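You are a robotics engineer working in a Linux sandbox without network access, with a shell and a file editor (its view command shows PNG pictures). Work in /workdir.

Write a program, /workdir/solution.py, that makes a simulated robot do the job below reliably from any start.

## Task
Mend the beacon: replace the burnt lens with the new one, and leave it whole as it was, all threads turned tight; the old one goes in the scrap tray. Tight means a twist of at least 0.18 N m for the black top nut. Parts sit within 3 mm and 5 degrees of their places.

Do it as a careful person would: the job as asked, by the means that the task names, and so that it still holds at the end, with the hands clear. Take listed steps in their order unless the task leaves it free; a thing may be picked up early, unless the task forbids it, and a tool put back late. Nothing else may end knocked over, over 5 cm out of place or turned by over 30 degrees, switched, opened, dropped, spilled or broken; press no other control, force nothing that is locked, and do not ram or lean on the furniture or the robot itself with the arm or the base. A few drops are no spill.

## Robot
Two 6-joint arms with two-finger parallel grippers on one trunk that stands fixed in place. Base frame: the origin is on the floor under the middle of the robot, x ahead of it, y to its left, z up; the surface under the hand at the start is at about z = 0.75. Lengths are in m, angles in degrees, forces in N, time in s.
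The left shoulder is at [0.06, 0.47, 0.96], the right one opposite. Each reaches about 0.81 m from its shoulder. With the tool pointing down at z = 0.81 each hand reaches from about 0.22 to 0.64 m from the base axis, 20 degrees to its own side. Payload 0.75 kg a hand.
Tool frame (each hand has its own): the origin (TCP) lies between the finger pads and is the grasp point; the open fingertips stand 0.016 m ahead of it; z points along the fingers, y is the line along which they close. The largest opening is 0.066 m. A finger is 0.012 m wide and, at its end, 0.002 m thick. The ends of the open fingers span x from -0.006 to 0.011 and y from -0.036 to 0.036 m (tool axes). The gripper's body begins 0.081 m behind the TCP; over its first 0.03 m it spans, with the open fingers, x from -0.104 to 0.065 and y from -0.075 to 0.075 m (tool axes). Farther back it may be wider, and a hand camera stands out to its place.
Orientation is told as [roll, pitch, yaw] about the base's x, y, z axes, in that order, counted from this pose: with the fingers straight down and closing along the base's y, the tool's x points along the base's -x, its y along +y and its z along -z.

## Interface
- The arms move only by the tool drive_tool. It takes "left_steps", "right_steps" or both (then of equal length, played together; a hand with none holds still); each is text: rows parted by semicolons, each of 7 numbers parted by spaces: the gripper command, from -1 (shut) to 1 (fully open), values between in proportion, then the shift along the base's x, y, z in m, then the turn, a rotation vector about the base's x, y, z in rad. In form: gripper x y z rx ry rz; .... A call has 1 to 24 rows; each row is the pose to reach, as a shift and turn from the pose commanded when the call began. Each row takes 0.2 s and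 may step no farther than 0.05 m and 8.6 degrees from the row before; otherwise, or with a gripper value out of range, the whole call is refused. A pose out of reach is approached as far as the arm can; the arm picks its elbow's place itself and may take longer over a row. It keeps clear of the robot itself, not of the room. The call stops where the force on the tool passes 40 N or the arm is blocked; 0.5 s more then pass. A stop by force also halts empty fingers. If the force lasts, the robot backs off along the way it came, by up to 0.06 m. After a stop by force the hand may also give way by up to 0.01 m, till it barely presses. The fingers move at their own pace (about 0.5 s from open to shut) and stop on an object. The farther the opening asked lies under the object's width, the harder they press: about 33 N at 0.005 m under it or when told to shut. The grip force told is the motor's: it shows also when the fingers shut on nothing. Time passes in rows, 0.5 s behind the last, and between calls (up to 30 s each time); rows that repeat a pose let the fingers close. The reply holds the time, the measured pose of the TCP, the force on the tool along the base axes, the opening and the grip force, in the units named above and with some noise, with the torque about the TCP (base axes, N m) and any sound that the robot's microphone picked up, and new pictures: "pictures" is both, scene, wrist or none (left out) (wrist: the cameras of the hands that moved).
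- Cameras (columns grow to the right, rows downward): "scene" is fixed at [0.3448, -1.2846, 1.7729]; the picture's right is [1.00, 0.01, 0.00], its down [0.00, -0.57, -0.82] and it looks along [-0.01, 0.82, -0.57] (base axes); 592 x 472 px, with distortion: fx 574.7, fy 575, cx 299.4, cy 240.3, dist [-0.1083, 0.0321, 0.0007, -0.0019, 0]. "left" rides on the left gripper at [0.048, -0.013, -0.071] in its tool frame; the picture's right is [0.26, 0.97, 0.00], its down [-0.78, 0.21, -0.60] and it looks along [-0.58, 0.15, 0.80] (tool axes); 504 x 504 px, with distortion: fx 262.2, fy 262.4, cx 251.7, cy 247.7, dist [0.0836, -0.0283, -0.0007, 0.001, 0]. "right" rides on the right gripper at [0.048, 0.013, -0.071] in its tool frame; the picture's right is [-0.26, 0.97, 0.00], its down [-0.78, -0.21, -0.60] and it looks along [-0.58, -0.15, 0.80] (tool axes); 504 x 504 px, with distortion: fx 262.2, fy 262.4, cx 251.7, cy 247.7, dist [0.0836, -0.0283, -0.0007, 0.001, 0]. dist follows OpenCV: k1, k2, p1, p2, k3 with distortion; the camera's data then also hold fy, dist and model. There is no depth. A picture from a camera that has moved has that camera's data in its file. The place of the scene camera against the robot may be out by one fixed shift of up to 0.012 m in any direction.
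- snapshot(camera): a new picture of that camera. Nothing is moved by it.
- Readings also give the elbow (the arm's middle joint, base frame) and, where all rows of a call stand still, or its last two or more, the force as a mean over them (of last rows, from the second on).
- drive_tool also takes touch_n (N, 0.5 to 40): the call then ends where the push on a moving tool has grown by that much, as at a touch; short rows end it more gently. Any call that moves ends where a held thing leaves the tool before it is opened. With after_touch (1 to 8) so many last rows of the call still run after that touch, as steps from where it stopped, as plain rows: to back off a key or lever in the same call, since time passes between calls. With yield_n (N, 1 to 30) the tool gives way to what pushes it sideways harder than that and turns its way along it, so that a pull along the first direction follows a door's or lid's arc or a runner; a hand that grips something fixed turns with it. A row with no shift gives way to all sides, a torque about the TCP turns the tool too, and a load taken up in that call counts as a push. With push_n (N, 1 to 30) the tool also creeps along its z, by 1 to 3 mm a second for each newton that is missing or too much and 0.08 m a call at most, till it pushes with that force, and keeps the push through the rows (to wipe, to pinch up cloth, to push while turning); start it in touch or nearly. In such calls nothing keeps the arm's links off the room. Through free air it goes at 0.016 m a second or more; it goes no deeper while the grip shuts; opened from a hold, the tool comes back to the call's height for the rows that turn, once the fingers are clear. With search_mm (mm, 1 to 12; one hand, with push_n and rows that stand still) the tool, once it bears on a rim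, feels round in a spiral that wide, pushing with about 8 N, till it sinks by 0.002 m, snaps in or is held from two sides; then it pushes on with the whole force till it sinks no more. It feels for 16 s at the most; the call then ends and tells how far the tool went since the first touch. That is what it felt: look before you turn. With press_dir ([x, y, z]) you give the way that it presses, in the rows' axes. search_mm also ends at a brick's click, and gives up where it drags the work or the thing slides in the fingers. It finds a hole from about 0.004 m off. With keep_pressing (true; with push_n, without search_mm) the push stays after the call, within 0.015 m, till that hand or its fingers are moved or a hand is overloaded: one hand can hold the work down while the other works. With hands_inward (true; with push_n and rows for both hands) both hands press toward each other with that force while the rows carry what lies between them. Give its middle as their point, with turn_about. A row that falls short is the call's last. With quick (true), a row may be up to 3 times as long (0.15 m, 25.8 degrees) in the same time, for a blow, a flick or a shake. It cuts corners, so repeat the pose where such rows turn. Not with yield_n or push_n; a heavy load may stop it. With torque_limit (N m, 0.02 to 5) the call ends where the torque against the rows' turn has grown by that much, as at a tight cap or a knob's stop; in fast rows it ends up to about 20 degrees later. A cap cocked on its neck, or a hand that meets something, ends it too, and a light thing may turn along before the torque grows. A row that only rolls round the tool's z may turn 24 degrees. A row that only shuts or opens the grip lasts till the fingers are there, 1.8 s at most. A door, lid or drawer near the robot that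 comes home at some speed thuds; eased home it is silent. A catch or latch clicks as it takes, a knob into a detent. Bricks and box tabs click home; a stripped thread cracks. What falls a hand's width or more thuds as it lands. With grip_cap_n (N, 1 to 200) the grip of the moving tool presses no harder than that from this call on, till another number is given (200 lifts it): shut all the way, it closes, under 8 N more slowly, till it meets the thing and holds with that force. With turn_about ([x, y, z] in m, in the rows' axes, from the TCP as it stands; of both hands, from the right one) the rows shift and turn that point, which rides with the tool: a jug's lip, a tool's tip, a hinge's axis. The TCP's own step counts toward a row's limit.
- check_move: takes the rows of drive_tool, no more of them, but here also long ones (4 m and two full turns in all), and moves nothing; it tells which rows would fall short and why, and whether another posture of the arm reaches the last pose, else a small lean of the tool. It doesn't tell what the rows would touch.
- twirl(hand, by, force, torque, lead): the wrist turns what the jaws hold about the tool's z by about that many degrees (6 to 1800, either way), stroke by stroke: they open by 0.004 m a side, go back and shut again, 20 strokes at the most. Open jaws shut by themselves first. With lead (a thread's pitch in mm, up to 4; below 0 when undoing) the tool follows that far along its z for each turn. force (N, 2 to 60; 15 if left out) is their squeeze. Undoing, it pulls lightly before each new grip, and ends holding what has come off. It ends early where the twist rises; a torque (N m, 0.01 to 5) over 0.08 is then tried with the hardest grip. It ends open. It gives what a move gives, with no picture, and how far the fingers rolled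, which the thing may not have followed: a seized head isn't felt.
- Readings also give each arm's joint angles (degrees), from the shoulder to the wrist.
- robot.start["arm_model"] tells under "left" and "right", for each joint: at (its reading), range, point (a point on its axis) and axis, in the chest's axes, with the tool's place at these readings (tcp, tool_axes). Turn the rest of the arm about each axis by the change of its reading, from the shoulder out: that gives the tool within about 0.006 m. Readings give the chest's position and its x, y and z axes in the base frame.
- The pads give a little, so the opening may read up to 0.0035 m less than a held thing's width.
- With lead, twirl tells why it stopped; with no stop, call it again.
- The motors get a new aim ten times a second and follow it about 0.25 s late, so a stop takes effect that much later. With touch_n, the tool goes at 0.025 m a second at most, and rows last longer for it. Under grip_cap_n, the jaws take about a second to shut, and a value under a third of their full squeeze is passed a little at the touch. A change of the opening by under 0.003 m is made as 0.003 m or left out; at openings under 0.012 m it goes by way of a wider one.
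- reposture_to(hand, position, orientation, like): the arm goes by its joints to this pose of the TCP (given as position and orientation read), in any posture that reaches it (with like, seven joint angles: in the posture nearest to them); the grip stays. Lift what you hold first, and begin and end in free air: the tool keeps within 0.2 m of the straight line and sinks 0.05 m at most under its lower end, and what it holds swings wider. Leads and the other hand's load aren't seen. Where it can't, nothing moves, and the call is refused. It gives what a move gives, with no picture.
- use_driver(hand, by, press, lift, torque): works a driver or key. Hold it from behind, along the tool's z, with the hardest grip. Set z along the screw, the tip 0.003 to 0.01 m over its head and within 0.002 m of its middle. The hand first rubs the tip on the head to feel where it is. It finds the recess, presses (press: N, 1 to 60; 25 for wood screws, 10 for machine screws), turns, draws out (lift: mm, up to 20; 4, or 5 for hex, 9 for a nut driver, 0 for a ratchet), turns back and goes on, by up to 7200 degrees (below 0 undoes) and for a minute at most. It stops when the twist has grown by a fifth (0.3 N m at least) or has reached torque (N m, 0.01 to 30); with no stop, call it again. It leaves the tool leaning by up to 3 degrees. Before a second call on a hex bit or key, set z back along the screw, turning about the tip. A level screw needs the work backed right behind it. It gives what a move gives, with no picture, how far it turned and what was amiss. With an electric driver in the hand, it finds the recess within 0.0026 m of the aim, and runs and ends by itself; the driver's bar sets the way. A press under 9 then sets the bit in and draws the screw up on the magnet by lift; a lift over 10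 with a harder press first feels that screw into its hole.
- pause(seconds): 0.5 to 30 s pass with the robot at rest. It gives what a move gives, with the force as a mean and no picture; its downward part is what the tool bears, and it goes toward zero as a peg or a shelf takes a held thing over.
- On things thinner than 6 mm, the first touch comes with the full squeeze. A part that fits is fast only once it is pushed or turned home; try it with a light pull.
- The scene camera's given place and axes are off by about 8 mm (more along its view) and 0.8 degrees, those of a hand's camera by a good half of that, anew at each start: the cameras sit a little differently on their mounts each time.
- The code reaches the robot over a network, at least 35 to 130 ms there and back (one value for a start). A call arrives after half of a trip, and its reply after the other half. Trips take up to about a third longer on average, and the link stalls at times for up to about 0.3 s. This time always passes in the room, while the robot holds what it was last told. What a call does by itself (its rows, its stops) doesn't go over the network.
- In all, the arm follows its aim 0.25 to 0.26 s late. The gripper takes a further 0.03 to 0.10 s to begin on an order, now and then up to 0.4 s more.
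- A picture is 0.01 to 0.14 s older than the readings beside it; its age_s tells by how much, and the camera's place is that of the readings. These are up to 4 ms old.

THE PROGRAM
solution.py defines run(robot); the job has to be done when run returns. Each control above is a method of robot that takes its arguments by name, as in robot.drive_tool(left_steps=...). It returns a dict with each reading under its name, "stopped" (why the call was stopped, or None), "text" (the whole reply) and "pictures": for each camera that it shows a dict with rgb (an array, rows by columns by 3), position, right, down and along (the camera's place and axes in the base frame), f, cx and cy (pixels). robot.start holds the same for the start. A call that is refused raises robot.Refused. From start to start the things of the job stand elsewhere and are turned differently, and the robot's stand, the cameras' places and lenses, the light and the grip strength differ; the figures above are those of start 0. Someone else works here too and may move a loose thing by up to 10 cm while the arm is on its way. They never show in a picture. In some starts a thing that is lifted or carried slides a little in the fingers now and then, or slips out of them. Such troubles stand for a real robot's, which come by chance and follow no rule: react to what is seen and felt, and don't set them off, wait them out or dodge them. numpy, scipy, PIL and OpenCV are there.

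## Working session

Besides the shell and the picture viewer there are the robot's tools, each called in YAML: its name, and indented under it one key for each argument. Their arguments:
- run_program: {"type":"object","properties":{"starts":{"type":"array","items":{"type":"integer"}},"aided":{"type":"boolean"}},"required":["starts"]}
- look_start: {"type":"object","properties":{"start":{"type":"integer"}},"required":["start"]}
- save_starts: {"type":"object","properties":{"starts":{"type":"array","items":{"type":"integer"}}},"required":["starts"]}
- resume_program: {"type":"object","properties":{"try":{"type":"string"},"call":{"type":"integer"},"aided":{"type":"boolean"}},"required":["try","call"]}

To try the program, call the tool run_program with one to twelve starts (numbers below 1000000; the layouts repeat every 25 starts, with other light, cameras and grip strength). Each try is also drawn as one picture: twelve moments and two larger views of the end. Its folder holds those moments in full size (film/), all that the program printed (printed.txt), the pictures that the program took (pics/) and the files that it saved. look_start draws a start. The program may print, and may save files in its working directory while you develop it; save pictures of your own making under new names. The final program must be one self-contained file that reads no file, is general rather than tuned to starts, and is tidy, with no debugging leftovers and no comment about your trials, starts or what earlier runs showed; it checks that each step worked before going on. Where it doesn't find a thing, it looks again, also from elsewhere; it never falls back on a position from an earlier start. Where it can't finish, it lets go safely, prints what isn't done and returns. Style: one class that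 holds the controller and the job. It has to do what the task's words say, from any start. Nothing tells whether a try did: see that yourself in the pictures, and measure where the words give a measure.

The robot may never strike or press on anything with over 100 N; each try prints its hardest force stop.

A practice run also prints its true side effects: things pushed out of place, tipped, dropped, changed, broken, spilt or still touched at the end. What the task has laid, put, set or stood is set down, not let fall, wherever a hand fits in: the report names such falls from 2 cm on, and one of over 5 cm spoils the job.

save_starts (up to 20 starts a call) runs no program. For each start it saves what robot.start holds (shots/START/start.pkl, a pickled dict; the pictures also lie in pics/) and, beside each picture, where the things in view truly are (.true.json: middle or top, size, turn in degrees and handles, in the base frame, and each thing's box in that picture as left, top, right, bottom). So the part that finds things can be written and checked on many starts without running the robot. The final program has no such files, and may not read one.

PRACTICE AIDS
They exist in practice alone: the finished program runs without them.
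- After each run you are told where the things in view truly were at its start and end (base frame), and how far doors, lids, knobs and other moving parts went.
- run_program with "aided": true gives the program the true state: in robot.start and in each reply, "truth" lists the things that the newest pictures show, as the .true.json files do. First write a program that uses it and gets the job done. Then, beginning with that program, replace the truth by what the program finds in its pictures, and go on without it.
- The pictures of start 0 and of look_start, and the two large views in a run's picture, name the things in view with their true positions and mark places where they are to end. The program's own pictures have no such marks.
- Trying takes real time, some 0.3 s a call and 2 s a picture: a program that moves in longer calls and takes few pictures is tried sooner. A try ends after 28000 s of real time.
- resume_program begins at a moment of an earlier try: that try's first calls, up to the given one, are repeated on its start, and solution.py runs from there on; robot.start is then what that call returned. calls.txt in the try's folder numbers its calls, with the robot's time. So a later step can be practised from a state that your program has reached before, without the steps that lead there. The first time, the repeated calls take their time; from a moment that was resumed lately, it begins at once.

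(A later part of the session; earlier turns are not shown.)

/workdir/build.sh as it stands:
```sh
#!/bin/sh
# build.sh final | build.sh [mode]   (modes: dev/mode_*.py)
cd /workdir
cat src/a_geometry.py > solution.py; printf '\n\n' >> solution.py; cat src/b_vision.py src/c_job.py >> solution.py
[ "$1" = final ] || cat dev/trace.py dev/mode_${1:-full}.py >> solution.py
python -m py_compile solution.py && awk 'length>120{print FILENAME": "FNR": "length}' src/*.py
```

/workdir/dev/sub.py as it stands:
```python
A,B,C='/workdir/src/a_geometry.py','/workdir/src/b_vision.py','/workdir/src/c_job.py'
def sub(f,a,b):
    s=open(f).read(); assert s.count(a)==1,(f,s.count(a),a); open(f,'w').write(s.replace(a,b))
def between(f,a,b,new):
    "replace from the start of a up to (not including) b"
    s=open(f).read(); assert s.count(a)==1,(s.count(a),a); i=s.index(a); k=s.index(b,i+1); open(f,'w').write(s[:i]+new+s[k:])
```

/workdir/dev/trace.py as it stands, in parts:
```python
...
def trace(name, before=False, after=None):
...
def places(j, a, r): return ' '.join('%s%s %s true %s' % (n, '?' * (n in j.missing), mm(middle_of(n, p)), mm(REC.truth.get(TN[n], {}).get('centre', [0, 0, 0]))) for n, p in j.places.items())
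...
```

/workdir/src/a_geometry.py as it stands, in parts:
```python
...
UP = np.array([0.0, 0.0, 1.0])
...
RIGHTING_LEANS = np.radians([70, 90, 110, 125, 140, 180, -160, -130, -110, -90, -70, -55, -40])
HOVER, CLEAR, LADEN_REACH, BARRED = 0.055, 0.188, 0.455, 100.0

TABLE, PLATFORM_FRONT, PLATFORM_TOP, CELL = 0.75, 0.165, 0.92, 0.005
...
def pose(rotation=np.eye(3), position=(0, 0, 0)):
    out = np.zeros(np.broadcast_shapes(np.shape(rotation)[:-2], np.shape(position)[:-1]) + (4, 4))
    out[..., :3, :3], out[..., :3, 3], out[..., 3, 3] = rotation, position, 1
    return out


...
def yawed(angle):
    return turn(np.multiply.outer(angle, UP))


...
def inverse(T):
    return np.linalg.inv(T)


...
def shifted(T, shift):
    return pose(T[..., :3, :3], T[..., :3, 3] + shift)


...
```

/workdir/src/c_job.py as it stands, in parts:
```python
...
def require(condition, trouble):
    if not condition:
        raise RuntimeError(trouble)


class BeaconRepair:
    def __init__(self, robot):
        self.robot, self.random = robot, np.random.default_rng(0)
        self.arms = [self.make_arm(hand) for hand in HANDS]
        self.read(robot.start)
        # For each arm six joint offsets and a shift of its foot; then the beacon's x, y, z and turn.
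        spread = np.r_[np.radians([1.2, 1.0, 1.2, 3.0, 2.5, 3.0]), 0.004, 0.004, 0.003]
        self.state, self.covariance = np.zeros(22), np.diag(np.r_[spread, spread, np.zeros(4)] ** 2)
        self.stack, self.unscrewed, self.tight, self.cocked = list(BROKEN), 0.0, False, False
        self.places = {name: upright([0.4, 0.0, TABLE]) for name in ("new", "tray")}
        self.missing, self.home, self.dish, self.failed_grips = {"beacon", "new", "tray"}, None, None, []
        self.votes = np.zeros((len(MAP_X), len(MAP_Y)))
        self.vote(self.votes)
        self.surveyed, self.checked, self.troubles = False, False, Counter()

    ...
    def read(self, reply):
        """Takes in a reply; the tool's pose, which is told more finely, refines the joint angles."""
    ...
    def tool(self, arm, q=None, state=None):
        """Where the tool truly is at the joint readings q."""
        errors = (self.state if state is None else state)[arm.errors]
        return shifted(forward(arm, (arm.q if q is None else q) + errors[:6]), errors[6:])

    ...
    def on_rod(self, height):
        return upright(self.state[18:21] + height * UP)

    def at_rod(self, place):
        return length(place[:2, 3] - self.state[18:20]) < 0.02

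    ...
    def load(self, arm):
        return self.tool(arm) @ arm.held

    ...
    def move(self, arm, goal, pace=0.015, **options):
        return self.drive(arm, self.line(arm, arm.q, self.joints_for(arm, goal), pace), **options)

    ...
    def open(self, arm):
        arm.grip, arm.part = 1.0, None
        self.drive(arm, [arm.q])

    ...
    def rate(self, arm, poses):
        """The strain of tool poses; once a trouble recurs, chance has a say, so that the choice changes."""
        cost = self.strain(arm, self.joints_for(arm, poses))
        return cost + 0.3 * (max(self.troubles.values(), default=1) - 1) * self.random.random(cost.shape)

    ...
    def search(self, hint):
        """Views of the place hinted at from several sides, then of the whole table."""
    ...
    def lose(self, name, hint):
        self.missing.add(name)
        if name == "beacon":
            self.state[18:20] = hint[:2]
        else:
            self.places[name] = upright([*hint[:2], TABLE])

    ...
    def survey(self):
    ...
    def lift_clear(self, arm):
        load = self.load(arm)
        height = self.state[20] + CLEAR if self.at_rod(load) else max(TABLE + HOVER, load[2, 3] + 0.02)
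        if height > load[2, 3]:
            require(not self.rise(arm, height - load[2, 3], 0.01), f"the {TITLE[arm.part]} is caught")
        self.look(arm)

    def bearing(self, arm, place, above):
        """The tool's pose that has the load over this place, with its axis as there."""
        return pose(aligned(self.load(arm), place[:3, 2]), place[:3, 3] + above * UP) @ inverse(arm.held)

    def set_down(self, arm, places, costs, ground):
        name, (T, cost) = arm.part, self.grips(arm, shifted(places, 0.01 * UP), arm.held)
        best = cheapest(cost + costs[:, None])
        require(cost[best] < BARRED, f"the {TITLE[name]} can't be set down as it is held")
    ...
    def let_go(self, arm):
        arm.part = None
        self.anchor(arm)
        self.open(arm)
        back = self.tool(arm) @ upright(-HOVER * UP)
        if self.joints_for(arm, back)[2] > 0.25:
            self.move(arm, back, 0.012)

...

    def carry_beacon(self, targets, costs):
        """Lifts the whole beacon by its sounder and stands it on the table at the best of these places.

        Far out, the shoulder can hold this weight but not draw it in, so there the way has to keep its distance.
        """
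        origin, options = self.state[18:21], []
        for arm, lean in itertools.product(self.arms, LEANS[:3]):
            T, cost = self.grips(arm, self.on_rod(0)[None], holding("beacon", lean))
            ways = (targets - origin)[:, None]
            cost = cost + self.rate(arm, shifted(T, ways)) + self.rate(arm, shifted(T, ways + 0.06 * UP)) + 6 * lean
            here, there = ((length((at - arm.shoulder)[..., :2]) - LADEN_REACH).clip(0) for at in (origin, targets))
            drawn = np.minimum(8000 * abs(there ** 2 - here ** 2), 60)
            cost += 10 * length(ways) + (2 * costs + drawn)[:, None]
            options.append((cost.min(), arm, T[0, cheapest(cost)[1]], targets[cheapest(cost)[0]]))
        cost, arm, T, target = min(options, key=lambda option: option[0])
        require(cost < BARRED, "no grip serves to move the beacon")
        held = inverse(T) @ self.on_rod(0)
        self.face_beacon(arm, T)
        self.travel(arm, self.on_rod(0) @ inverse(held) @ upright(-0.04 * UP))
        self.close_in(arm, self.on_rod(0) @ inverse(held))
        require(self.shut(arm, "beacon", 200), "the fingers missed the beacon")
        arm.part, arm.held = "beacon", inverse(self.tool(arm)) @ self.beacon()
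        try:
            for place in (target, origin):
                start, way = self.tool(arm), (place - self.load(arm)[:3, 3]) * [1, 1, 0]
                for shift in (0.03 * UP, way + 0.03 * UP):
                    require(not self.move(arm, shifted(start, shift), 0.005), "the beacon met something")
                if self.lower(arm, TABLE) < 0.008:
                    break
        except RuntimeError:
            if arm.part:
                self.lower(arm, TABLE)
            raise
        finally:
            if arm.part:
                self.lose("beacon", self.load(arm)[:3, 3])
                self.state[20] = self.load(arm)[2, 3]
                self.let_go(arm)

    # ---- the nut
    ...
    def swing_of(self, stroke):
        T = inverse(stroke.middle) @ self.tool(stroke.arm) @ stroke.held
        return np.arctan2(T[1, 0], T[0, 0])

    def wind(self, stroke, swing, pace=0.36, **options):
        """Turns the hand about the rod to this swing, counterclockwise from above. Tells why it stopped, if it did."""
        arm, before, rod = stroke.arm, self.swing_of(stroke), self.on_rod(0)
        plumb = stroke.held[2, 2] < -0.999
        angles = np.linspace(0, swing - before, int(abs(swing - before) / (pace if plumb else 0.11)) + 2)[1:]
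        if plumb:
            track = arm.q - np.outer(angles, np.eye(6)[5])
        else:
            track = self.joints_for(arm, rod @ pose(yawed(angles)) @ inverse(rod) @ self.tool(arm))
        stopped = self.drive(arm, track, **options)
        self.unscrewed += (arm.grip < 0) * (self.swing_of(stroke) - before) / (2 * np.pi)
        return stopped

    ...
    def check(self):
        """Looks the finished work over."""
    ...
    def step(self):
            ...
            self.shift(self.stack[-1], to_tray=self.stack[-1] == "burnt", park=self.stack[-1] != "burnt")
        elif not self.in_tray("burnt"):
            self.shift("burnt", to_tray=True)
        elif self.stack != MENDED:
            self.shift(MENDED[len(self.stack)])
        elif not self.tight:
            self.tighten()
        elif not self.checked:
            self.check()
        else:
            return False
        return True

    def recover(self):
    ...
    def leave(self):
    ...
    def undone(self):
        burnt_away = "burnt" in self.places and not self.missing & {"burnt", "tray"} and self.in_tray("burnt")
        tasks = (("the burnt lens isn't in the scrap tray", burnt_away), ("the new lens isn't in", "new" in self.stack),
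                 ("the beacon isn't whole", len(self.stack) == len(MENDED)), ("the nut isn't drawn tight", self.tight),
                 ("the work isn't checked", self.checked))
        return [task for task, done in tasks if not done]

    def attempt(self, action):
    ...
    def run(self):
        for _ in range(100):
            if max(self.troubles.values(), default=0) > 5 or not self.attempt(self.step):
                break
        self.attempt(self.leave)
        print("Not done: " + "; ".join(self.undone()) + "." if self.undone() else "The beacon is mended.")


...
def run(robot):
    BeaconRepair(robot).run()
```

```bash
cd /workdir && sed -n 344,390p src/c_job.py; sed -n 481,622p src/c_job.py
```

```text
    def grips(self, arm, places, held):
        """For each place and heading, the tool's pose with a part so held standing there, and what that costs."""
        T = places[:, None] @ pose(yawed(HEADINGS)) @ inverse(held)
        lean = np.arccos(np.clip(-T[..., 2, 2], -1, 1))
        cost, steep = np.full(lean.shape, BARRED), T[lean < 1]
        if self.at_rod(places[0]):
            lift = self.state[20] + CLEAR + 0.03 - steep[:, 2:3, 3]
            ways, askew = [shifted(steep, lift * UP), self.facing_beacon(steep)], 6 * lean ** 2 + 15 * lean ** 4
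        else:
            ways, askew = [shifted(steep, HOVER * UP), steep @ upright(-HOVER * UP)], 1.5 * lean ** 2
        cost[lean < 1] = self.rate(arm, np.array([steep, *ways])).sum(0)
        for failed in self.failed_grips:
            cost += 8 * (length((T - failed)[..., :3, 3]) < 0.03) * (T[..., :3, 1] @ failed[:3, 1]) ** 8
        return T, cost + askew

    def spots(self, room, clear):
        """Places on the table with this much room around them, clear of the beacon and the loose things."""
        spots = grid(MAP_X[::4], MAP_Y[::4], [TABLE])
        free = self.room[cell(spots)] > room
        for axis in (self.state[18:20], self.state[18:20] if self.home is None else self.home):
            free &= length(spots[:, :2] - axis) > clear
        for name in self.places.keys() - self.missing:
            free &= length((spots - middle_of(name, self.places[name]))[:, :2]) > room + 0.02 + RADIUS[name]
        require(free.any(), "there is no room on the table")
        return spots[free]

    def berths(self):
        """Places where the beacon can stand aside; a corner of its plate may jut out over the table's edge."""
        self.vote(100 * (distance_to((self.beacon(), PLATE_HALF, 0.02, -1, 1), CELLS) == 0))
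        spots = self.spots(0.052, 0.12)
        plate = spots[:, None] + grid(*[np.linspace(-PLATE_HALF, PLATE_HALF, 7)] * 2, [0]) @ yawed(-self.state[21])
        (front, side), x, y = self.corner, plate[..., 0], plate[..., 1]
        juts = (x > PLATFORM_FRONT + 0.015) & ((x < front + 0.035) | (y > side - 0.04))
        return spots, penalty((self.room[cell(plate)] + 0.008 * juts).min(1), 0.025, 0.004)

    def parking(self, name, origin, goal):
        """Some places where a part may stand or lie on its way from origin to goal, and what each costs."""
        spots = self.spots(0.033, 0.11)
        room, cost = self.room[cell(spots)], 3 * (length(spots - origin) + length(spots - goal))
        cost += penalty(room, 0.07, 0.033) + 8 * ((room < 0.04) | (length(spots - self.state[18:21]) < 0.125))
        order = np.argsort(cost)
        keep = np.r_[order[:30], self.random.permutation(order[30:])[:50]]
        lying = centred(name, yawed(HEADINGS[::2]) @ pitched(np.pi / 2), spots[keep[::4], None] + RADIUS[name] * UP)
        return np.vstack([upright(spots[keep]), *lying]), np.r_[cost[keep], np.repeat(cost[keep[::4]] + 3, 8)]

    # ---- looking

    def is_on_rod(self, view, name, within):
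        place = self.on_rod(self.seat(name))
        seen = self.confirm(view, name, place, 4)
        return seen is not None and length(seen[:3, 3] - place[:3, 3]) < within

    def shows(self, view, place, radius, colour):
        """Whether the ground in a circle around place has this colour, as far as it is in sight."""
        pixels = to_pixels(view, apply(inverse(self.camera(view)) @ place, np.vstack([radius * ring(36), [0, 0, 0]])))
        seen = in_sight(view, pixels)
        return (seen & ~marked(view.masks[colour], pixels)).sum() <= 0.2 * seen.sum()

    def sight_beacon(self, view):
        to_camera = inverse(self.camera(view))
        seen = measure(view, "beacon", self.stack, to_camera @ self.beacon(), 6)
        if seen.score < 0.7 or "beacon" in self.missing:
            seen = detect(view, "beacon", self.stack, to_camera, CELLS) or seen
        return seen.score > 0.6 and self.learn(view, seen)

    def learn(self, view, seen):
        """Refines the arm's errors and the beacon's place by a fit of the beacon, unless that makes no sense."""
        def miss(state):
            return gap(inverse(self.camera(view, state) @ seen.T) @ self.beacon(state) @ quarters, np.eye(4))

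        arm, turned = view.arm, inverse(self.beacon()) @ self.camera(view) @ seen.T
        quarters = pose(yawed(np.round(np.arctan2(turned[1, 0], turned[0, 0]) * 2 / np.pi) * np.pi / 2))
        noise = 4 * seen.covariance + np.diag([3e-4] * 3 + [2e-3] * 3) ** 2
        drift = np.zeros(22)
        drift[arm.errors] = np.r_[0.0007 + 0.002 * abs(view.q - arm.sighted), [2e-4] * 3]
        for slid, twisted in ((0.001, 0.02), (0.05, 0.5)):
            drift[18:] = slid, slid, 0, twisted
            state, covariance = self.state, self.covariance + np.diag(drift ** 2)
            for _ in range(3):
                y, H = jacobian(miss, state)
                y, weight = y + H @ (self.state - state), np.linalg.inv(H @ covariance @ H.T + noise)
                gain = covariance @ H.T @ weight
                state = self.state - gain @ y
            if y @ weight @ y < 40:
                self.state, self.covariance, arm.sighted = state, covariance - gain @ H @ covariance, view.q
                return True
        return False

    def chart(self, view):
        """Notes where the table shows bare. Shiny walls mirror the wood, so it has to show past the air above, too."""
        to_camera = inverse(self.camera(view))
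        cover(view, apply(to_camera @ self.beacon(), hull_of(LENS_R, ROD_TOP + 0.01)))
        points = apply(to_camera, CELLS[:, None] + np.outer([0, 0.04], UP))
        pixels = to_pixels(view, points)
        seen, wood = in_sight(view, pixels).all(1) & (length(points[:, 0]) < 0.65), marked(view.masks[WOOD], pixels)
        self.vote(seen * np.select([wood.all(1), wood[:, 0]], [2, -0.5], -1))
        dish = self.spot(view, "dish")
        if dish and dish.merit > 0.6:
            self.dish = self.locate(view, "dish", dish, upright(TABLE * UP))

    def vote(self, votes):
        """Updates how far each cell is from anything but bare table (room), and from anything bulky (space)."""
        self.votes = self.votes + votes.reshape(self.votes.shape)
        bare = np.pad(self.votes[1:-1, 1:-1] > 0, 1)
        self.corner = MAP_X[np.argmax(bare.sum(1) > 40)], MAP_Y[np.argmax((MAP_Y > 0.245) & (bare.sum(0) < 10))]
        low = ndimage.binary_closing(bare, iterations=2) | (MAP_X < self.corner[0] + 0.02)[:, None]
        self.room, self.space = (CELL * ndimage.distance_transform_edt(free) for free in (bare, low))

    def spot(self, view, name, where=True):
        """Looks for a thing in these cells of the table, but not where a part is known to be."""
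        where = where & (CELLS[:, 0] > self.corner[0] - 0.02) & (CELLS[:, 1] < self.corner[1] + 0.02)
        for other in self.places.keys() - self.missing:
            if max(RADIUS[name], RADIUS[other]) <= LENS_R:
                where &= length((CELLS - middle_of(other, self.places[other]))[:, :2]) > 0.03
        return detect(view, name, self.stack, inverse(self.camera(view)), CELLS[where])

    def lose(self, name, hint):
        self.missing.add(name)
        if name == "beacon":
            self.state[18:20] = hint[:2]
        else:
            self.places[name] = upright([*hint[:2], TABLE])

    def find_beacon(self, views=()):
        """Finds the beacon and studies it with both hands, which calibrates them. Returns the views taken."""
        hint = np.r_[self.state[18:20], TABLE + 0.07]
        self.covariance[18:], self.covariance[:, 18:] = 0, 0
        self.covariance[18:, 18:] = np.diag([0.3, 0.3, 0.02, 1.0]) ** 2
        require(any(map(self.sight_beacon, itertools.chain(views, self.search(hint)))), "the beacon isn't to be seen")
        views = []
        for arm in sorted(self.arms, key=lambda arm: arm.resting):
            for swing, lean in ((0, 0.4), (0.7 * arm.side, 0.1), (-0.7 * arm.side, 0.25)):
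                views.append(self.view_of(arm, self.state[18:21] + 0.07 * UP, swing, lean))
                self.sight_beacon(views[-1])
        perch = HEIGHT["new"] - PLATE_LOW
        foot = TABLE + perch * (self.state[20] > TABLE + perch / 2)
        gain = self.covariance[20] / (self.covariance[20, 20] + 0.0005 ** 2)
        self.state = self.state + gain * (foot - self.state[20])
        self.covariance = self.covariance - np.outer(gain, self.covariance[20])
        self.missing.discard("beacon")
        return views

    def find(self, name):
        hint = self.places[name][:3, 3]
        if name != "tray" and "nut" not in self.stack and length(hint[:2] - self.state[18:20]) < 0.05:
            view = self.view_of(self.nearest_arms(hint)[0], self.state[18:21] + 0.1 * UP)
            if self.sight_beacon(view) and self.is_on_rod(view, name, 0.008):
                self.stack.append(name)
                self.missing.remove(name)
                del self.places[name]
                return
        where = np.ones(len(CELLS), bool)
        for view in self.search(hint):
            self.chart(view)
            found = self.spot(view, name, where)
            if found:
                middle = middle_of(name, self.locate(view, name, found, self.places[name]))
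                place = self.study(name, middle)
                if place is not None:
                    self.places[name] = place
                    self.missing.remove(name)
                    return
                where &= length((CELLS - middle)[:, :2]) > 0.03
        raise RuntimeError(f"the {TITLE[name]} isn't to be seen")

    def survey(self):
        views = []
        for arm in self.arms:
            views.append(self.look(arm))
            self.anchor(arm)
            self.move(arm, shifted(self.tool(arm), [min(0.0, 0.2 - self.tool(arm)[0, 3]), 0, 0]), 0.035)
        for arm in self.arms:
            arm.resting = False
            self.rest(arm)
        for arm in self.arms:
            views.append(self.look(arm))
            self.travel(arm, pose(tool_rotation(-0.1 * arm.side), [0.30, 0.12 * arm.side, 1.08]))
            views.append(self.look(arm))
        self.state[18:21] = 0.4, 0.05, TABLE
        views += self.find_beacon(views[::-1])
        for view in views:
            self.chart(view)
        for name in ("tray", "new"):
            finds = [(found, view) for view in views if (found := self.spot(view, name))]
            if finds:
                found, view = max(finds, key=lambda pair: pair[0].merit * pair[0].share - length(pair[0].T[:3, 3]))
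                self.lose(name, self.locate(view, name, found, self.places[name])[:3, 3])
        self.surveyed = True
```

```bash
cd /workdir && python3 - <<'E'
import glob,re,numpy as np
n=0
for d in sorted(glob.glob('runs/02[0-9]_*')+glob.glob('runs/031_*')):
    try: L=open(d+'/dev.txt').read().split('\n')
    except Exception: continue
    last=None; carried=False; first=None; err=[]
    for l in L:
        if 'carry_beacon' in l: carried=True
        m=re.search(r'learn.* yaw (\S+) true \[(.*)\] (\S+) tilt',l)
        if m:
            p=np.array(m.group(2).split(),float); a=float(m.group(3)); e=(float(m.group(1))-a+45)%90-45; err.append(e)
            if last is not None and np.hypot(*(p-last[0])[:2])>15: print(d[5:],'call',l[:4],'jump',p-last[0],'turn',a-last[1],'carried' if carried else 'NOT carried')
            last=p,a; carried=False
    if err: n+=1; 
    if err and (abs(err[-1]-err[0])>3.5): print('   ',d[5:],'yaw error first/last',round(err[0],1),round(err[-1],1))
print(n)
E
```

```text
024_start1 call   50 jump [ 69.  90. -30.] turn 3.0 NOT carried
024_start10 call   55 jump [  58. -104.  -30.] turn 1.0 NOT carried
024_start10 call  111 jump [-52. 101.   0.] turn -2.0 NOT carried
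024_start12 call   60 jump [-96.  68. -30.] turn 0.0 NOT carried
024_start12 call  122 jump [102. -67.   0.] turn 0.0 NOT carried
    024_start7 yaw error first/last 3.8 0.2
025_start1 call   81 jump [118. -84. -30.] turn 0.0 NOT carried
025_start1 call  150 jump [-118.   84.    0.] turn 0.0 NOT carried
    025_start13 yaw error first/last -3.8 0.3
    025_start6 yaw error first/last 5.4 0.5
    026_start17 yaw error first/last -3.5 1.0
026_start26 call   51 jump [ 96.  74. -30.] turn 0.0 NOT carried
026_start26 call  111 jump [-98. -72.   0.] turn 0.0 NOT carried
026_start35 call   50 jump [ 11.  42. -30.] turn -3.0 carried
026_start35 call  159 jump [ -9. -28.   0.] turn 3.0 carried
026_start35 call  197 jump [  2. -17.   0.] turn 1.0 NOT carried
028_start210 call   57 jump [  59. -104.  -30.] turn 0.0 NOT carried
028_start210 call  162 jump [-47.  97.   0.] turn -2.0 NOT carried
029_start210 call   49 jump [ -58. -108.  -30.] turn 0.0 NOT carried
029_start210 call  117 jump [30. 62.  0.] turn -1.0 carried
029_start210 call  151 jump [33. 46.  0.] turn 0.0 NOT carried
029_start226 call   55 jump [117. -87. -30.] turn 1.0 NOT carried
029_start226 call  122 jump [-114.   90.    0.] turn 0.0 NOT carried
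029_start235 call   52 jump [  54. -100.  -30.] turn 0.0 NOT carried
029_start235 call  117 jump [-9. 13.  0.] turn 0.0 carried
029_start235 call  154 jump [-36.  70.   0.] turn -2.0 carried
029_start235 call  190 jump [-6. 14.  0.] turn -1.0 NOT carried
029_start237 call   54 jump [-100.   67.  -30.] turn 0.0 NOT carried
029_start237 call  122 jump [105. -66.   0.] turn 0.0 NOT carried
    031_start263 yaw error first/last -3.8 0.6
62
```

```bash
cd /workdir && cp -r src dev/src_030 && python3 - <<'E'
exec(open('dev/sub.py').read())
sub(A,"HOVER, CLEAR, LADEN_REACH, BARRED = 0.055, 0.188, 0.455, 100.0","HOVER, CLEAR, LADEN_REACH, ASKEW, BARRED = 0.055, 0.188, 0.455, np.radians(20), 100.0")
sub(C,"self.surveyed, self.checked, self.troubles = False, False, Counter()","self.surveyed, self.checked, self.heading, self.troubles = False, False, 0.0, Counter()")
sub(C,"        self.surveyed = True\n","        self.surveyed, self.heading = True, self.state[21]\n")
sub(C,'''    def carry_beacon(self, targets, costs):
        """Lifts the whole beacon by its sounder and stands it on the table at the best of these places.
''','''    def carry_beacon(self, targets, costs, angle=0.0):
        """Lifts the whole beacon by its sounder and stands it, turned by angle, at the best of these places.
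''')
sub(C,'''            ways = (targets - origin)[:, None]
            cost = cost + self.rate(arm, shifted(T, ways)) + self.rate(arm, shifted(T, ways + 0.06 * UP)) + 6 * lean
''','''            ways = (targets - origin)[:, None]
            ends = shifted(self.about_rod(angle) @ T, ways)
            cost = cost + self.rate(arm, ends) + self.rate(arm, shifted(ends, 0.06 * UP)) + 6 * lean
''')
sub(C,'''            for place in (target, origin):
                start, way = self.tool(arm), (place - self.load(arm)[:3, 3]) * [1, 1, 0]
                for shift in (0.03 * UP, way + 0.03 * UP):
                    require(not self.move(arm, shifted(start, shift), 0.005), "the beacon met something")
''','''            for place, swivel in ((target, self.about_rod(angle)), (origin, np.eye(4))):
                start, way = shifted(self.tool(arm), 0.03 * UP), (place - self.load(arm)[:3, 3]) * [1, 1, 0]
                for goal in (start, shifted(swivel @ start, way)):
                    require(not self.move(arm, goal, 0.005), "the beacon met something")
''')
sub(C,'''                self.lose("beacon", self.load(arm)[:3, 3])
                self.state[20] = self.load(arm)[2, 3]
                self.let_go(arm)
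''','''                load = self.load(arm)
                self.lose("beacon", load[:3, 3])
                self.state[20:] = load[2, 3], np.arctan2(load[1, 0], load[0, 0])
                self.let_go(arm)

    def is_askew(self):
        return abs(self.state[21] - self.heading) > ASKEW

    def straighten(self):
        """Turns back a beacon that the work on its nut has dragged round."""
        self.checked = False
        self.carry_beacon(np.array([self.state[18:21]]), np.zeros(1), self.heading - self.state[21])
''')
sub(C,'''    def at_rod(self, place):''','''    def about_rod(self, angle):
        return self.on_rod(0) @ pose(yawed(angle)) @ inverse(self.on_rod(0))

    def at_rod(self, place):''')
sub(C,"        arm, before, rod = stroke.arm, self.swing_of(stroke), self.on_rod(0)\n","        arm, before = stroke.arm, self.swing_of(stroke)\n")
sub(C,"rod @ pose(yawed(angles)) @ inverse(rod) @ self.tool(arm)","self.about_rod(angles) @ self.tool(arm)")
sub(C,'''            self.check()
        else:
''','''            self.check()
        elif self.is_askew():
            self.straighten()
        else:
''')
sub(C,'''                 ("the work isn't checked", self.checked))''','''                 ("the beacon isn't turned back", not self.is_askew()), ("the work isn't checked", self.checked))''')
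E
cat > dev/mode_turn.py <<'E'
def MODE(j):
    j.survey()
    if j.state[20] > TABLE + 0.015:
        print('perched'); j.leave(); return
    h0 = j.heading
    for target in (h0 - np.radians(24), h0):
        j.heading = target
        for _ in range(4):
            if "beacon" in j.missing: j.attempt(j.find_beacon)
            elif j.is_askew(): j.attempt(j.straighten)
            else: break
        t = REC.truth.get('beacon base')
        print('wanted %.1f got %.1f' % (np.degrees(target - h0), np.degrees(j.state[21] - h0)), t['centre'], t['yaw'], t['tilt'])
    j.leave()
E
./build.sh turn; python3 -c "
import pickle
L=pickle.load(open('dev/layouts.pkl','rb')); print(type(L)); 
" ; for d in runs/02[456]_*; do echo -n "$(basename $d) "; grep -m1 -o "true \[[^]]*\]" $d/dev.txt; done | sort -t't' -k3 -n | awk '{printf "%s %s %s %s %s; ", $1,$3,$4,$5,$6}'
```

```text
<class 'dict'>
024_start0 [427.0 -8.0 750.0] ; 024_start1 [357.0 35.0 780.0] ; 025_start1 [357.0 35.0 780.0] ; 024_start3 [360.0 66.0 750.0] ; 025_start3 [360.0 66.0 750.0] ; 025_start4 [407.0 40.0 750.0] ; 024_start5 [406.0 8.0 750.0] ; 025_start6 [266.0 -65.0 750.0] ; 024_start7 [501.0 -85.0 750.0] ; 025_start8 [319.0 -93.0 750.0] ; 024_start10 [348.0 157.0 780.0] ; 025_start11 [285.0 153.0 750.0] ; 024_start12 [390.0 182.0 780.0] ; 025_start13 [307.0 8.0 750.0] ; 024_start14 [287.0 132.0 750.0] ; 025_start14 [287.0 132.0 750.0] ; 024_start15 [395.0 240.0 750.0] ; 025_start15 [395.0 240.0 750.0] ; 026_start15 [395.0 240.0 750.0] ; 025_start16 [439.0 -78.0 750.0] ; 026_start17 [337.0 -41.0 750.0] ; 024_start18 [382.0 96.0 750.0] ; 025_start18 [382.0 96.0 750.0] ; 026_start19 [407.0 132.0 750.0] ; 026_start20 [355.0 28.0 750.0] ; 026_start21 [404.0 84.0 750.0] ; 024_start22 [267.0 67.0 750.0] ; 024_start23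 [488.0 125.0 750.0] ; 025_start23 [488.0 125.0 750.0] ; 026_start24 [439.0 135.0 750.0] ; 026_start25 [427.0 -8.0 750.0] ; 026_start26 [357.0 35.0 780.0] ; 026_start27 [290.0 99.0 750.0] ; 026_start34 [289.0 106.0 750.0] ; 026_start35 [348.0 157.0 780.0] ; 026_start40 [395.0 240.0 750.0] ; 
```

run_program:
  starts: [0,5,6,7,13,15,16,23]
  aided: true

```text
start 0: the program ran to its end; ended at 239 s after 102 calls; force stops 0; side effects: none; picture: runs/032_start0/film.png
truly, at the start (base frame, m): beacon base middle [0.427, -0.008, 0.833], turned -82.0 degrees; green lens middle [0.427, -0.008, 0.802], turned -82.0 degrees; new lens middle [0.496, 0.155, 0.766], turned -100.0 degrees; red lens middle [0.427, -0.008, 0.866], turned -82.0 degrees; white sounder middle [0.427, -0.008, 0.894], turned -82.0 degrees; black top nut middle [0.427, -0.008, 0.917], turned -82.0 degrees; burnt lens middle [0.427, -0.008, 0.834], turned -82.0 degrees; col scrap top [0.437, -0.159, 0.754], turned -86.0 degrees; scrap tray middle [0.437, -0.159, 0.764], turned -86.0 degrees; case screw middle [0.622, 0.223, 0.768], turned 10.0 degrees; hard drive middle [0.642, -0.135, 0.76], turned -88.0 degrees; steel parts dish middle [0.64, 0.235, 0.771], turned -90.0 degrees; hard drive middle [0.643, -0.266, 0.76], turned -91.0 degrees; patch lead middle [0.652, 0.059, 0.753]
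truly, at the end (base frame, m): beacon base middle [0.421, -0.017, 0.833], turned -82.0 degrees; green lens middle [0.421, -0.017, 0.802], turned -82.0 degrees; new lens middle [0.496, 0.155, 0.766], turned -100.0 degrees; red lens middle [0.421, -0.017, 0.866], turned -82.0 degrees; white sounder middle [0.421, -0.017, 0.894], turned -82.0 degrees; black top nut middle [0.421, -0.017, 0.917], turned -82.0 degrees; burnt lens middle [0.421, -0.017, 0.834], turned -82.0 degrees; col scrap top [0.437, -0.159, 0.754], turned -86.0 degrees; scrap tray middle [0.437, -0.159, 0.764], turned -86.0 degrees
truly, parts that move: cable test button slides from 0 (shut) to 2 (open) mm: -0 at the start, -0 to -0 on the way, -0 at the end; cable tester power switch slides from 0 (shut) to 12 (open) mm: 0 at the start, 0 to 0 on the way, 0 at the end
wanted -24.0 got -24.2 [0.425, -0.01, 0.833] -106.0 0
wanted 0.0 got 0.4 [0.421, -0.017, 0.833] -82.0 0

start 5: the program ran to its end; ended at 215 s after 100 calls; force stops 0; side effects: none; picture: runs/032_start5/film.png
truly, at the start (base frame, m): beacon base middle [0.406, 0.008, 0.833], turned -75.0 degrees; green lens middle [0.406, 0.008, 0.802], turned -75.0 degrees; new lens middle [0.447, 0.194, 0.766], turned -91.0 degrees; red lens middle [0.406, 0.008, 0.866], turned -75.0 degrees; white sounder middle [0.406, 0.008, 0.894], turned -75.0 degrees; black top nut middle [0.406, 0.008, 0.917], turned -75.0 degrees; burnt lens middle [0.406, 0.008, 0.834], turned -75.0 degrees; col scrap top [0.475, -0.215, 0.754], turned -103.0 degrees; scrap tray middle [0.475, -0.215, 0.764], turned -103.0 degrees; hard drive middle [0.642, -0.135, 0.76], turned -88.0 degrees; hard drive middle [0.643, -0.266, 0.76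], turned -91.0 degrees
truly, at the end (base frame, m): beacon base middle [0.402, 0.014, 0.833], turned -74.0 degrees; green lens middle [0.402, 0.014, 0.802], turned -74.0 degrees; new lens middle [0.447, 0.194, 0.766], turned -91.0 degrees; red lens middle [0.402, 0.014, 0.866], turned -74.0 degrees; white sounder middle [0.402, 0.014, 0.894], turned -74.0 degrees; black top nut middle [0.402, 0.014, 0.917], turned -74.0 degrees; burnt lens middle [0.402, 0.014, 0.834], turned -74.0 degrees; col scrap top [0.475, -0.215, 0.754], turned -103.0 degrees; scrap tray middle [0.475, -0.215, 0.764], turned -103.0 degrees
wanted -24.0 got -24.3 [0.404, 0.012, 0.833] -99.0 0
wanted 0.0 got 0.4 [0.402, 0.014, 0.833] -74.0 0

start 6: the program ran to its end; ended at 234 s after 99 calls; force stops 0; side effects: none; picture: runs/032_start6/film.png
truly, at the start (base frame, m): beacon base middle [0.266, -0.065, 0.833], turned -73.0 degrees; green lens middle [0.266, -0.065, 0.802], turned -73.0 degrees; new lens middle [0.24, 0.113, 0.766], turned -84.0 degrees; red lens middle [0.266, -0.065, 0.866], turned -73.0 degrees; white sounder middle [0.266, -0.065, 0.894], turned -73.0 degrees; black top nut middle [0.266, -0.065, 0.917], turned -73.0 degrees; burnt lens middle [0.266, -0.065, 0.834], turned -73.0 degrees; col scrap top [0.311, -0.254, 0.754], turned -101.0 degrees; patch lead middle [0.502, 0.009, 0.753]; scrap tray middle [0.311, -0.254, 0.764], turned -101.0 degrees; case screw middle [0.472, 0.173, 0.768], turned 10.0 degrees; hard drive middle [0.493, -0.316, 0.76], turned -91.0 degrees; hard drive middle [0.492, -0.185, 0.76], turned -88.0 degrees; case screw middle [0.51, 0.167, 0.768], turned 125.0 degrees; steel parts dish middle [0.49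, 0.185, 0.771], turned -90.0 degrees; case screw middle [0.5, 0.205, 0.768], turned -70.0 degrees
truly, at the end (base frame, m): beacon base middle [0.269, -0.061, 0.833], turned -73.0 degrees; green lens middle [0.269, -0.061, 0.802], turned -73.0 degrees; new lens middle [0.24, 0.113, 0.766], turned -84.0 degrees; red lens middle [0.269, -0.061, 0.866], turned -73.0 degrees; white sounder middle [0.269, -0.061, 0.894], turned -73.0 degrees; black top nut middle [0.269, -0.061, 0.917], turned -73.0 degrees; burnt lens middle [0.269, -0.061, 0.834], turned -73.0 degrees; col scrap top [0.311, -0.254, 0.754], turned -101.0 degrees; scrap tray middle [0.311, -0.254, 0.764], turned -101.0 degrees; hard drive middle [0.493, -0.316, 0.76], turned -91.0 degrees; hard drive middle [0.492, -0.445, 0.76], turned -89.0 degrees; steel parts dish middle [0.49, 0.185, 0.771], turned -90.0 degrees; flat screwdriver middle [0.52, 0.53, 1.295], turned -90.0 degrees; hard drive middle [0.492, -0.185, 0.76], turned -88.0 degrees
truly, parts that move: label print button slides from 0 (shut) to 2 (open) mm: -0 at the start, -0 to -0 on the way, -0 at the end; cable tester power switch slides from 0 (shut) to 12 (open) mm: 0 at the start, 0 to 0 on the way, 0 at the end
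wanted -24.0 got -23.1 [0.267, -0.063, 0.833] -97.0 0
wanted 0.0 got -0.1 [0.269, -0.061, 0.833] -73.0 0

start 7: the program ran to its end; ended at 224 s after 98 calls; force stops 0; side effects: none; picture: runs/032_start7/film.png
truly, at the start (base frame, m): beacon base middle [0.501, -0.085, 0.833], turned -114.0 degrees; green lens middle [0.501, -0.085, 0.802], turned -114.0 degrees; new lens middle [0.508, 0.026, 0.766], turned -66.0 degrees; red lens middle [0.501, -0.085, 0.866], turned -114.0 degrees; white sounder middle [0.501, -0.085, 0.894], turned -114.0 degrees; black top nut middle [0.501, -0.085, 0.917], turned -114.0 degrees; burnt lens middle [0.501, -0.085, 0.834], turned -114.0 degrees; col scrap top [0.415, -0.324, 0.754], turned -101.0 degrees; case screw middle [0.622, 0.123, 0.768], turned 10.0 degrees; scrap tray middle [0.415, -0.324, 0.764], turned -101.0 degrees; steel parts dish middle [0.64, 0.135, 0.771], turned -90.0 degrees; patch lead middle [0.652, -0.041, 0.753]
truly, at the end (base frame, m): beacon base middle [0.503, -0.089, 0.833], turned -114.0 degrees; green lens middle [0.503, -0.089, 0.802], turned -114.0 degrees; new lens middle [0.508, 0.026, 0.766], turned -66.0 degrees; red lens middle [0.503, -0.089, 0.866], turned -114.0 degrees; white sounder middle [0.503, -0.089, 0.894], turned -114.0 degrees; black top nut middle [0.503, -0.089, 0.917], turned -114.0 degrees; burnt lens middle [0.503, -0.089, 0.834], turned -114.0 degrees; col scrap top [0.415, -0.324, 0.754], turned -101.0 degrees; scrap tray middle [0.415, -0.324, 0.764], turned -101.0 degrees
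truly, parts that move: cable tester power switch slides from 0 (shut) to 12 (open) mm: 0 at the start, 0 to 0 on the way, 0 at the end; cable test button slides from 0 (shut) to 2 (open) mm: -0 at the start, -0 to -0 on the way, -0 at the end
wanted -24.0 got -24.8 [0.503, -0.084, 0.833] -139.0 0
wanted 0.0 got -0.5 [0.503, -0.089, 0.833] -114.0 0

start 13: the program ran to its end; ended at 224 s after 93 calls; force stops 0; side effects: none; picture: runs/032_start13/film.png
truly, at the start (base frame, m): beacon base middle [0.307, 0.008, 0.833], turned -58.0 degrees; green lens middle [0.307, 0.008, 0.802], turned -58.0 degrees; new lens middle [0.304, 0.188, 0.766], turned -84.0 degrees; red lens middle [0.307, 0.008, 0.866], turned -58.0 degrees; white sounder middle [0.307, 0.008, 0.894], turned -58.0 degrees; black top nut middle [0.307, 0.008, 0.917], turned -58.0 degrees; burnt lens middle [0.307, 0.008, 0.834], turned -58.0 degrees; col scrap top [0.342, -0.147, 0.754], turned -91.0 degrees; scrap tray middle [0.342, -0.147, 0.764], turned -91.0 degrees; hard drive middle [0.542, -0.135, 0.76], turned -88.0 degrees; case screw middle [0.522, 0.223, 0.768], turned 10.0 degrees; hard drive middle [0.543, -0.266, 0.76], turned -91.0 degrees; steel parts dish middle [0.54, 0.235, 0.771], turned -90.0 degrees; patch lead middle [0.552, 0.059, 0.753]; right patch plug middle [0.618, -0.04, 0.757], turned -90.0 degrees; left patch plug middle [0.618, 0.06, 0.757], turned -90.0 degrees
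truly, at the end (base frame, m): beacon base middle [0.306, 0.014, 0.833], turned -57.0 degrees; green lens middle [0.306, 0.014, 0.802], turned -57.0 degrees; new lens middle [0.304, 0.188, 0.766], turned -84.0 degrees; red lens middle [0.306, 0.014, 0.866], turned -57.0 degrees; white sounder middle [0.306, 0.014, 0.894], turned -57.0 degrees; black top nut middle [0.306, 0.014, 0.917], turned -57.0 degrees; burnt lens middle [0.306, 0.014, 0.834], turned -57.0 degrees; col scrap top [0.342, -0.147, 0.754], turned -91.0 degrees; scrap tray middle [0.342, -0.147, 0.764], turned -91.0 degrees
truly, parts that move: cable tester power switch slides from 0 (shut) to 12 (open) mm: 0 at the start, 0 to 0 on the way, 0 at the end
wanted -24.0 got -25.0 [0.307, 0.01, 0.833] -82.0 0
wanted 0.0 got 0.9 [0.306, 0.014, 0.833] -57.0 0

start 15: the program ran to its end; ended at 249 s after 107 calls; force stops 0; side effects: none; picture: runs/032_start15/film.png
truly, at the start (base frame, m): beacon base middle [0.395, 0.24, 0.833], turned -117.0 degrees; green lens middle [0.395, 0.239, 0.802], turned -116.0 degrees; new lens middle [0.608, 0.184, 0.77], turned 158.0 degrees; red lens middle [0.395, 0.239, 0.866], turned -116.0 degrees; white sounder middle [0.395, 0.239, 0.894], turned -116.0 degrees; black top nut middle [0.395, 0.24, 0.917], turned -114.0 degrees; burnt lens middle [0.395, 0.239, 0.834], turned -116.0 degrees; col scrap top [0.397, 0.038, 0.754], turned -164.0 degrees; cross screwdriver middle [0.585, -0.505, 0.765], turned -86.0 degrees; usb stick middle [0.65, -0.52, 0.754], turned -80.0 degrees; hard drive middle [0.642, -0.345, 0.76], turned -89.0 degrees; dock test button middle [0.709, -0.48, 0.777], slid to -0.0 (shut 0.0, open 0.002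); dock clone button middle [0.709, -0.435, 0.777], slid to -0.0 (shut 0.0, open 0.002); dock erase button middle [0.709, -0.525, 0.777], slid to -0.0 (shut 0.0, open 0.002); memory module middle [0.59, -0.719, 0.752], turned 2.0 degrees; flat screwdriver middle [0.67, 0.63, 1.295], turned -90.0 degrees
truly, at the end (base frame, m): beacon base middle [0.395, 0.238, 0.833], turned -116.0 degrees; green lens middle [0.395, 0.237, 0.802], turned -115.0 degrees; new lens middle [0.608, 0.184, 0.77], turned 158.0 degrees; red lens middle [0.395, 0.237, 0.866], turned -116.0 degrees; white sounder middle [0.395, 0.237, 0.894], turned -116.0 degrees; black top nut middle [0.395, 0.238, 0.917], turned -113.0 degrees; burnt lens middle [0.395, 0.237, 0.834], turned -116.0 degrees; col scrap top [0.397, 0.038, 0.754], turned -164.0 degrees
truly, parts that move: dock test button slides from 0 (shut) to 2 (open) mm: -0 at the start, -0 to -0 on the way, -0 at the end; dock clone button slides from 0 (shut) to 2 (open) mm: -0 at the start, -0 to -0 on the way, -0 at the end; dock erase button slides from 0 (shut) to 2 (open) mm: -0 at the start, -0 to -0 on the way, -0 at the end; cable tester power switch slides from 0 (shut) to 12 (open) mm: 0 at the start, 0 to 0 on the way, 0 at the end
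wanted -24.0 got -25.0 [0.395, 0.238, 0.833] -141.0 0
wanted 0.0 got 0.2 [0.395, 0.238, 0.833] -116.0 0

start 16: the program ran to its end; ended at 227 s after 92 calls; force stops 0; side effects: none; picture: runs/032_start16/film.png
truly, at the start (base frame, m): beacon base middle [0.439, -0.078, 0.833], turned -80.0 degrees; green lens middle [0.439, -0.078, 0.802], turned -80.0 degrees; new lens middle [0.44, 0.02, 0.766], turned -91.0 degrees; red lens middle [0.439, -0.078, 0.866], turned -80.0 degrees; white sounder middle [0.439, -0.078, 0.894], turned -80.0 degrees; black top nut middle [0.439, -0.078, 0.917], turned -80.0 degrees; burnt lens middle [0.439, -0.078, 0.834], turned -80.0 degrees; col scrap top [0.454, -0.249, 0.754], turned -104.0 degrees; scrap tray middle [0.454, -0.249, 0.764], turned -104.0 degrees; hard drive middle [0.642, -0.185, 0.76], turned -88.0 degrees; hard drive middle [0.643, -0.316, 0.76], turned -91.0 degrees; steel parts dish middle [0.64, 0.185, 0.771], turned -90.0 degrees; patch lead middle [0.652, 0.009, 0.753]
truly, at the end (base frame, m): beacon base middle [0.44, -0.079, 0.833], turned -80.0 degrees; green lens middle [0.44, -0.079, 0.802], turned -80.0 degrees; new lens middle [0.44, 0.02, 0.766], turned -91.0 degrees; red lens middle [0.44, -0.079, 0.866], turned -80.0 degrees; white sounder middle [0.44, -0.079, 0.894], turned -80.0 degrees; black top nut middle [0.44, -0.079, 0.917], turned -80.0 degrees; burnt lens middle [0.44, -0.079, 0.834], turned -80.0 degrees; col scrap top [0.454, -0.249, 0.754], turned -104.0 degrees; scrap tray middle [0.454, -0.249, 0.764], turned -104.0 degrees
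truly, parts that move: cable test button slides from 0 (shut) to 2 (open) mm: -0 at the start, -0 to -0 on the way, -0 at the end; cable tester power switch slides from 0 (shut) to 12 (open) mm: 0 at the start, 0 to 0 on the way, 0 at the end
wanted -24.0 got -24.0 [0.44, -0.078, 0.833] -104.0 0
wanted 0.0 got 0.1 [0.44, -0.079, 0.833] -80.0 0

start 23: the program ran to its end; ended at 217 s after 101 calls; force stops 0; side effects: none; picture: runs/032_start23/film.png
truly, at the start (base frame, m): beacon base middle [0.488, 0.125, 0.833], turned -102.0 degrees; green lens middle [0.488, 0.125, 0.802], turned -102.0 degrees; new lens middle [0.472, 0.218, 0.766], turned -74.0 degrees; red lens middle [0.488, 0.125, 0.866], turned -102.0 degrees; white sounder middle [0.488, 0.125, 0.894], turned -102.0 degrees; black top nut middle [0.488, 0.125, 0.917], turned -102.0 degrees; burnt lens middle [0.488, 0.125, 0.834], turned -102.0 degrees; col scrap top [0.386, -0.149, 0.754], turned -88.0 degrees; scrap tray middle [0.386, -0.149, 0.764], turned -88.0 degrees; case screw middle [0.622, 0.273, 0.768], turned 10.0 degrees; steel parts dish middle [0.64, 0.285, 0.771], turned -90.0 degrees; case screw middle [0.65, 0.305, 0.768], turned -70.0 degrees; case screw middle [0.66, 0.267, 0.768], turned 125.0 degrees
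truly, at the end (base frame, m): beacon base middle [0.483, 0.128, 0.833], turned -101.0 degrees; green lens middle [0.483, 0.128, 0.802], turned -101.0 degrees; new lens middle [0.48, 0.231, 0.766], turned -67.0 degrees; red lens middle [0.483, 0.128, 0.866], turned -101.0 degrees; white sounder middle [0.483, 0.128, 0.894], turned -101.0 degrees; black top nut middle [0.483, 0.128, 0.917], turned -101.0 degrees; burnt lens middle [0.483, 0.128, 0.834], turned -101.0 degrees; col scrap top [0.386, -0.149, 0.754], turned -88.0 degrees; scrap tray middle [0.386, -0.149, 0.764], turned -88.0 degrees
wanted -24.0 got -24.5 [0.489, 0.127, 0.833] -126.0 0
wanted 0.0 got 0.6 [0.483, 0.128, 0.833] -101.0 0
```

```bash
cd /workdir && cat > dev/mode_skew.py <<'E'
ASKEW = np.radians(2.5)
trace('straighten', True)
def MODE(j): j.run()
E
./build.sh skew
```

```text
(no output)
```

run_program:
  starts: [273,263,237]
  aided: true

```text
start 273: the program ran to its end; ended at 792 s after 522 calls; force stops 0; side effects: none; picture: runs/033_start273/film.png
truly, at the start (base frame, m): beacon base middle [0.488, 0.125, 0.833], turned -102.0 degrees; green lens middle [0.488, 0.125, 0.802], turned -102.0 degrees; new lens middle [0.472, 0.218, 0.766], turned -74.0 degrees; red lens middle [0.488, 0.125, 0.866], turned -102.0 degrees; white sounder middle [0.488, 0.125, 0.894], turned -102.0 degrees; black top nut middle [0.488, 0.125, 0.917], turned -102.0 degrees; burnt lens middle [0.488, 0.125, 0.834], turned -102.0 degrees; col scrap top [0.386, -0.149, 0.754], turned -88.0 degrees; scrap tray middle [0.386, -0.149, 0.764], turned -88.0 degrees; hard drive middle [0.642, -0.085, 0.76], turned -89.0 degrees; hard drive middle [0.643, -0.216, 0.76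], turned -91.0 degrees; patch lead middle [0.653, 0.109, 0.753]
truly, at the end (base frame, m): beacon base middle [0.465, 0.129, 0.833], turned -102.0 degrees; green lens middle [0.465, 0.129, 0.802], turned -102.0 degrees; new lens middle [0.465, 0.128, 0.834], turned -31.0 degrees; red lens middle [0.465, 0.129, 0.866], turned -102.0 degrees; white sounder middle [0.465, 0.129, 0.894], turned -102.0 degrees; black top nut middle [0.465, 0.129, 0.917], turned 116.0 degrees; burnt lens middle [0.385, -0.146, 0.77], turned -171.0 degrees; col scrap top [0.386, -0.149, 0.754], turned -88.0 degrees; scrap tray middle [0.386, -0.149, 0.764], turned -88.0 degrees
truly, parts that move: cable tester power switch slides from 0 (shut) to 12 (open) mm: 0 at the start, 0 to 0 on the way, 0 at the end
Trouble: the burnt lens isn't where it was.
The beacon is mended.

start 263: the program ran to its end; ended at 897 s after 534 calls; force stops 0; side effects: none; picture: runs/033_start263/film.png
truly, at the start (base frame, m): beacon base middle [0.307, 0.008, 0.833], turned -58.0 degrees; green lens middle [0.307, 0.008, 0.802], turned -58.0 degrees; new lens middle [0.304, 0.188, 0.766], turned -84.0 degrees; red lens middle [0.307, 0.008, 0.866], turned -58.0 degrees; white sounder middle [0.307, 0.008, 0.894], turned -58.0 degrees; black top nut middle [0.307, 0.008, 0.917], turned -58.0 degrees; burnt lens middle [0.307, 0.008, 0.834], turned -58.0 degrees; col scrap top [0.342, -0.147, 0.754], turned -91.0 degrees; case screw middle [0.522, 0.223, 0.768], turned 10.0 degrees; scrap tray middle [0.342, -0.147, 0.764], turned -91.0 degrees; steel parts dish middle [0.54, 0.235, 0.771], turned -90.0 degrees; case screw middle [0.56, 0.217, 0.768], turned 125.0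 degrees; patch lead middle [0.552, 0.059, 0.753]; case screw middle [0.55, 0.255, 0.768], turned -70.0 degrees; left patch plug middle [0.618, 0.06, 0.757], turned -90.0 degrees; hard drive middle [0.542, -0.135, 0.76], turned -88.0 degrees
truly, at the end (base frame, m): beacon base middle [0.299, 0.016, 0.833], turned -58.0 degrees; green lens middle [0.299, 0.016, 0.802], turned -58.0 degrees; new lens middle [0.299, 0.016, 0.834], turned -16.0 degrees; red lens middle [0.3, 0.015, 0.866], turned -53.0 degrees; white sounder middle [0.299, 0.016, 0.894], turned -35.0 degrees; black top nut middle [0.299, 0.016, 0.917], turned 155.0 degrees; burnt lens middle [0.341, -0.149, 0.77], turned -81.0 degrees; col scrap top [0.342, -0.147, 0.754], turned -91.0 degrees; scrap tray middle [0.342, -0.147, 0.764], turned -91.0 degrees
truly, parts that move: label print button slides from 0 (shut) to 2 (open) mm: -0 at the start, -0 to -0 on the way, -0 at the end; dock clone button slides from 0 (shut) to 2 (open) mm: -0 at the start, -0 to -0 on the way, -0 at the end; cable test button slides from 0 (shut) to 2 (open) mm: -0 at the start, -0 to -0 on the way, -0 at the end; cable tester power switch slides from 0 (shut) to 12 (open) mm: 0 at the start, 0 to 0 on the way, 0 at the end; label printer lid turns from 0 (shut) to 100 (open) degrees: -0 at the start, -0 to -0 on the way, -0 at the end; dock test button slides from 0 (shut) to 2 (open) mm: -0 at the start, -0 to -0 on the way, -0 at the end
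Trouble: the red lens slipped out of the fingers.
Trouble: the red lens isn't to be seen.
The beacon is mended.

start 237: the program ran to its end; ended at 938 s after 533 calls; force stops 0; side effects: none; picture: runs/033_start237/film.png
truly, at the start (base frame, m): beacon base middle [0.39, 0.182, 0.863], turned -83.0 degrees; green lens middle [0.39, 0.182, 0.832], turned -83.0 degrees; new lens middle [0.388, 0.175, 0.766], turned -102.0 degrees; red lens middle [0.39, 0.182, 0.896], turned -83.0 degrees; white sounder middle [0.39, 0.182, 0.924], turned -83.0 degrees; black top nut middle [0.39, 0.182, 0.947], turned -83.0 degrees; burnt lens middle [0.39, 0.182, 0.864], turned -83.0 degrees; col scrap top [0.348, -0.009, 0.754], turned 100.0 degrees; scrap tray middle [0.348, -0.009, 0.764], turned 100.0 degrees; hard drive middle [0.542, -0.085, 0.76], turned -89.0 degrees; patch lead middle [0.553, 0.109, 0.753]; right patch plug middle [0.618, 0.01, 0.757], turned -90.0 degrees; hard drive middle [0.543, -0.216, 0.76], turned -91.0 degrees; left patch plug middle [0.618, 0.11, 0.757], turned -90.0 degrees
truly, at the end (base frame, m): beacon base middle [0.389, 0.179, 0.833], turned -83.0 degrees; green lens middle [0.39, 0.179, 0.802], turned -83.0 degrees; new lens middle [0.39, 0.179, 0.834], turned -145.0 degrees; red lens middle [0.389, 0.179, 0.866], turned -84.0 degrees; white sounder middle [0.389, 0.18, 0.894], turned -84.0 degrees; black top nut middle [0.389, 0.179, 0.917], turned 138.0 degrees; burnt lens middle [0.352, -0.011, 0.77], turned -106.0 degrees; col scrap top [0.348, -0.009, 0.754], turned 100.0 degrees; case screw middle [0.522, 0.273, 0.768], turned 10.0 degrees; cross screwdriver middle [0.485, -0.505, 0.765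], turned -86.0 degrees
truly, parts that move: cable tester power switch slides from 0 (shut) to 12 (open) mm: 0 at the start, 0 to 0 on the way, 0 at the end; cable test button slides from 0 (shut) to 2 (open) mm: -0 at the start, -0 to -0 on the way, -0 at the end
Trouble: the new lens isn't where it was.
The beacon is mended.
```

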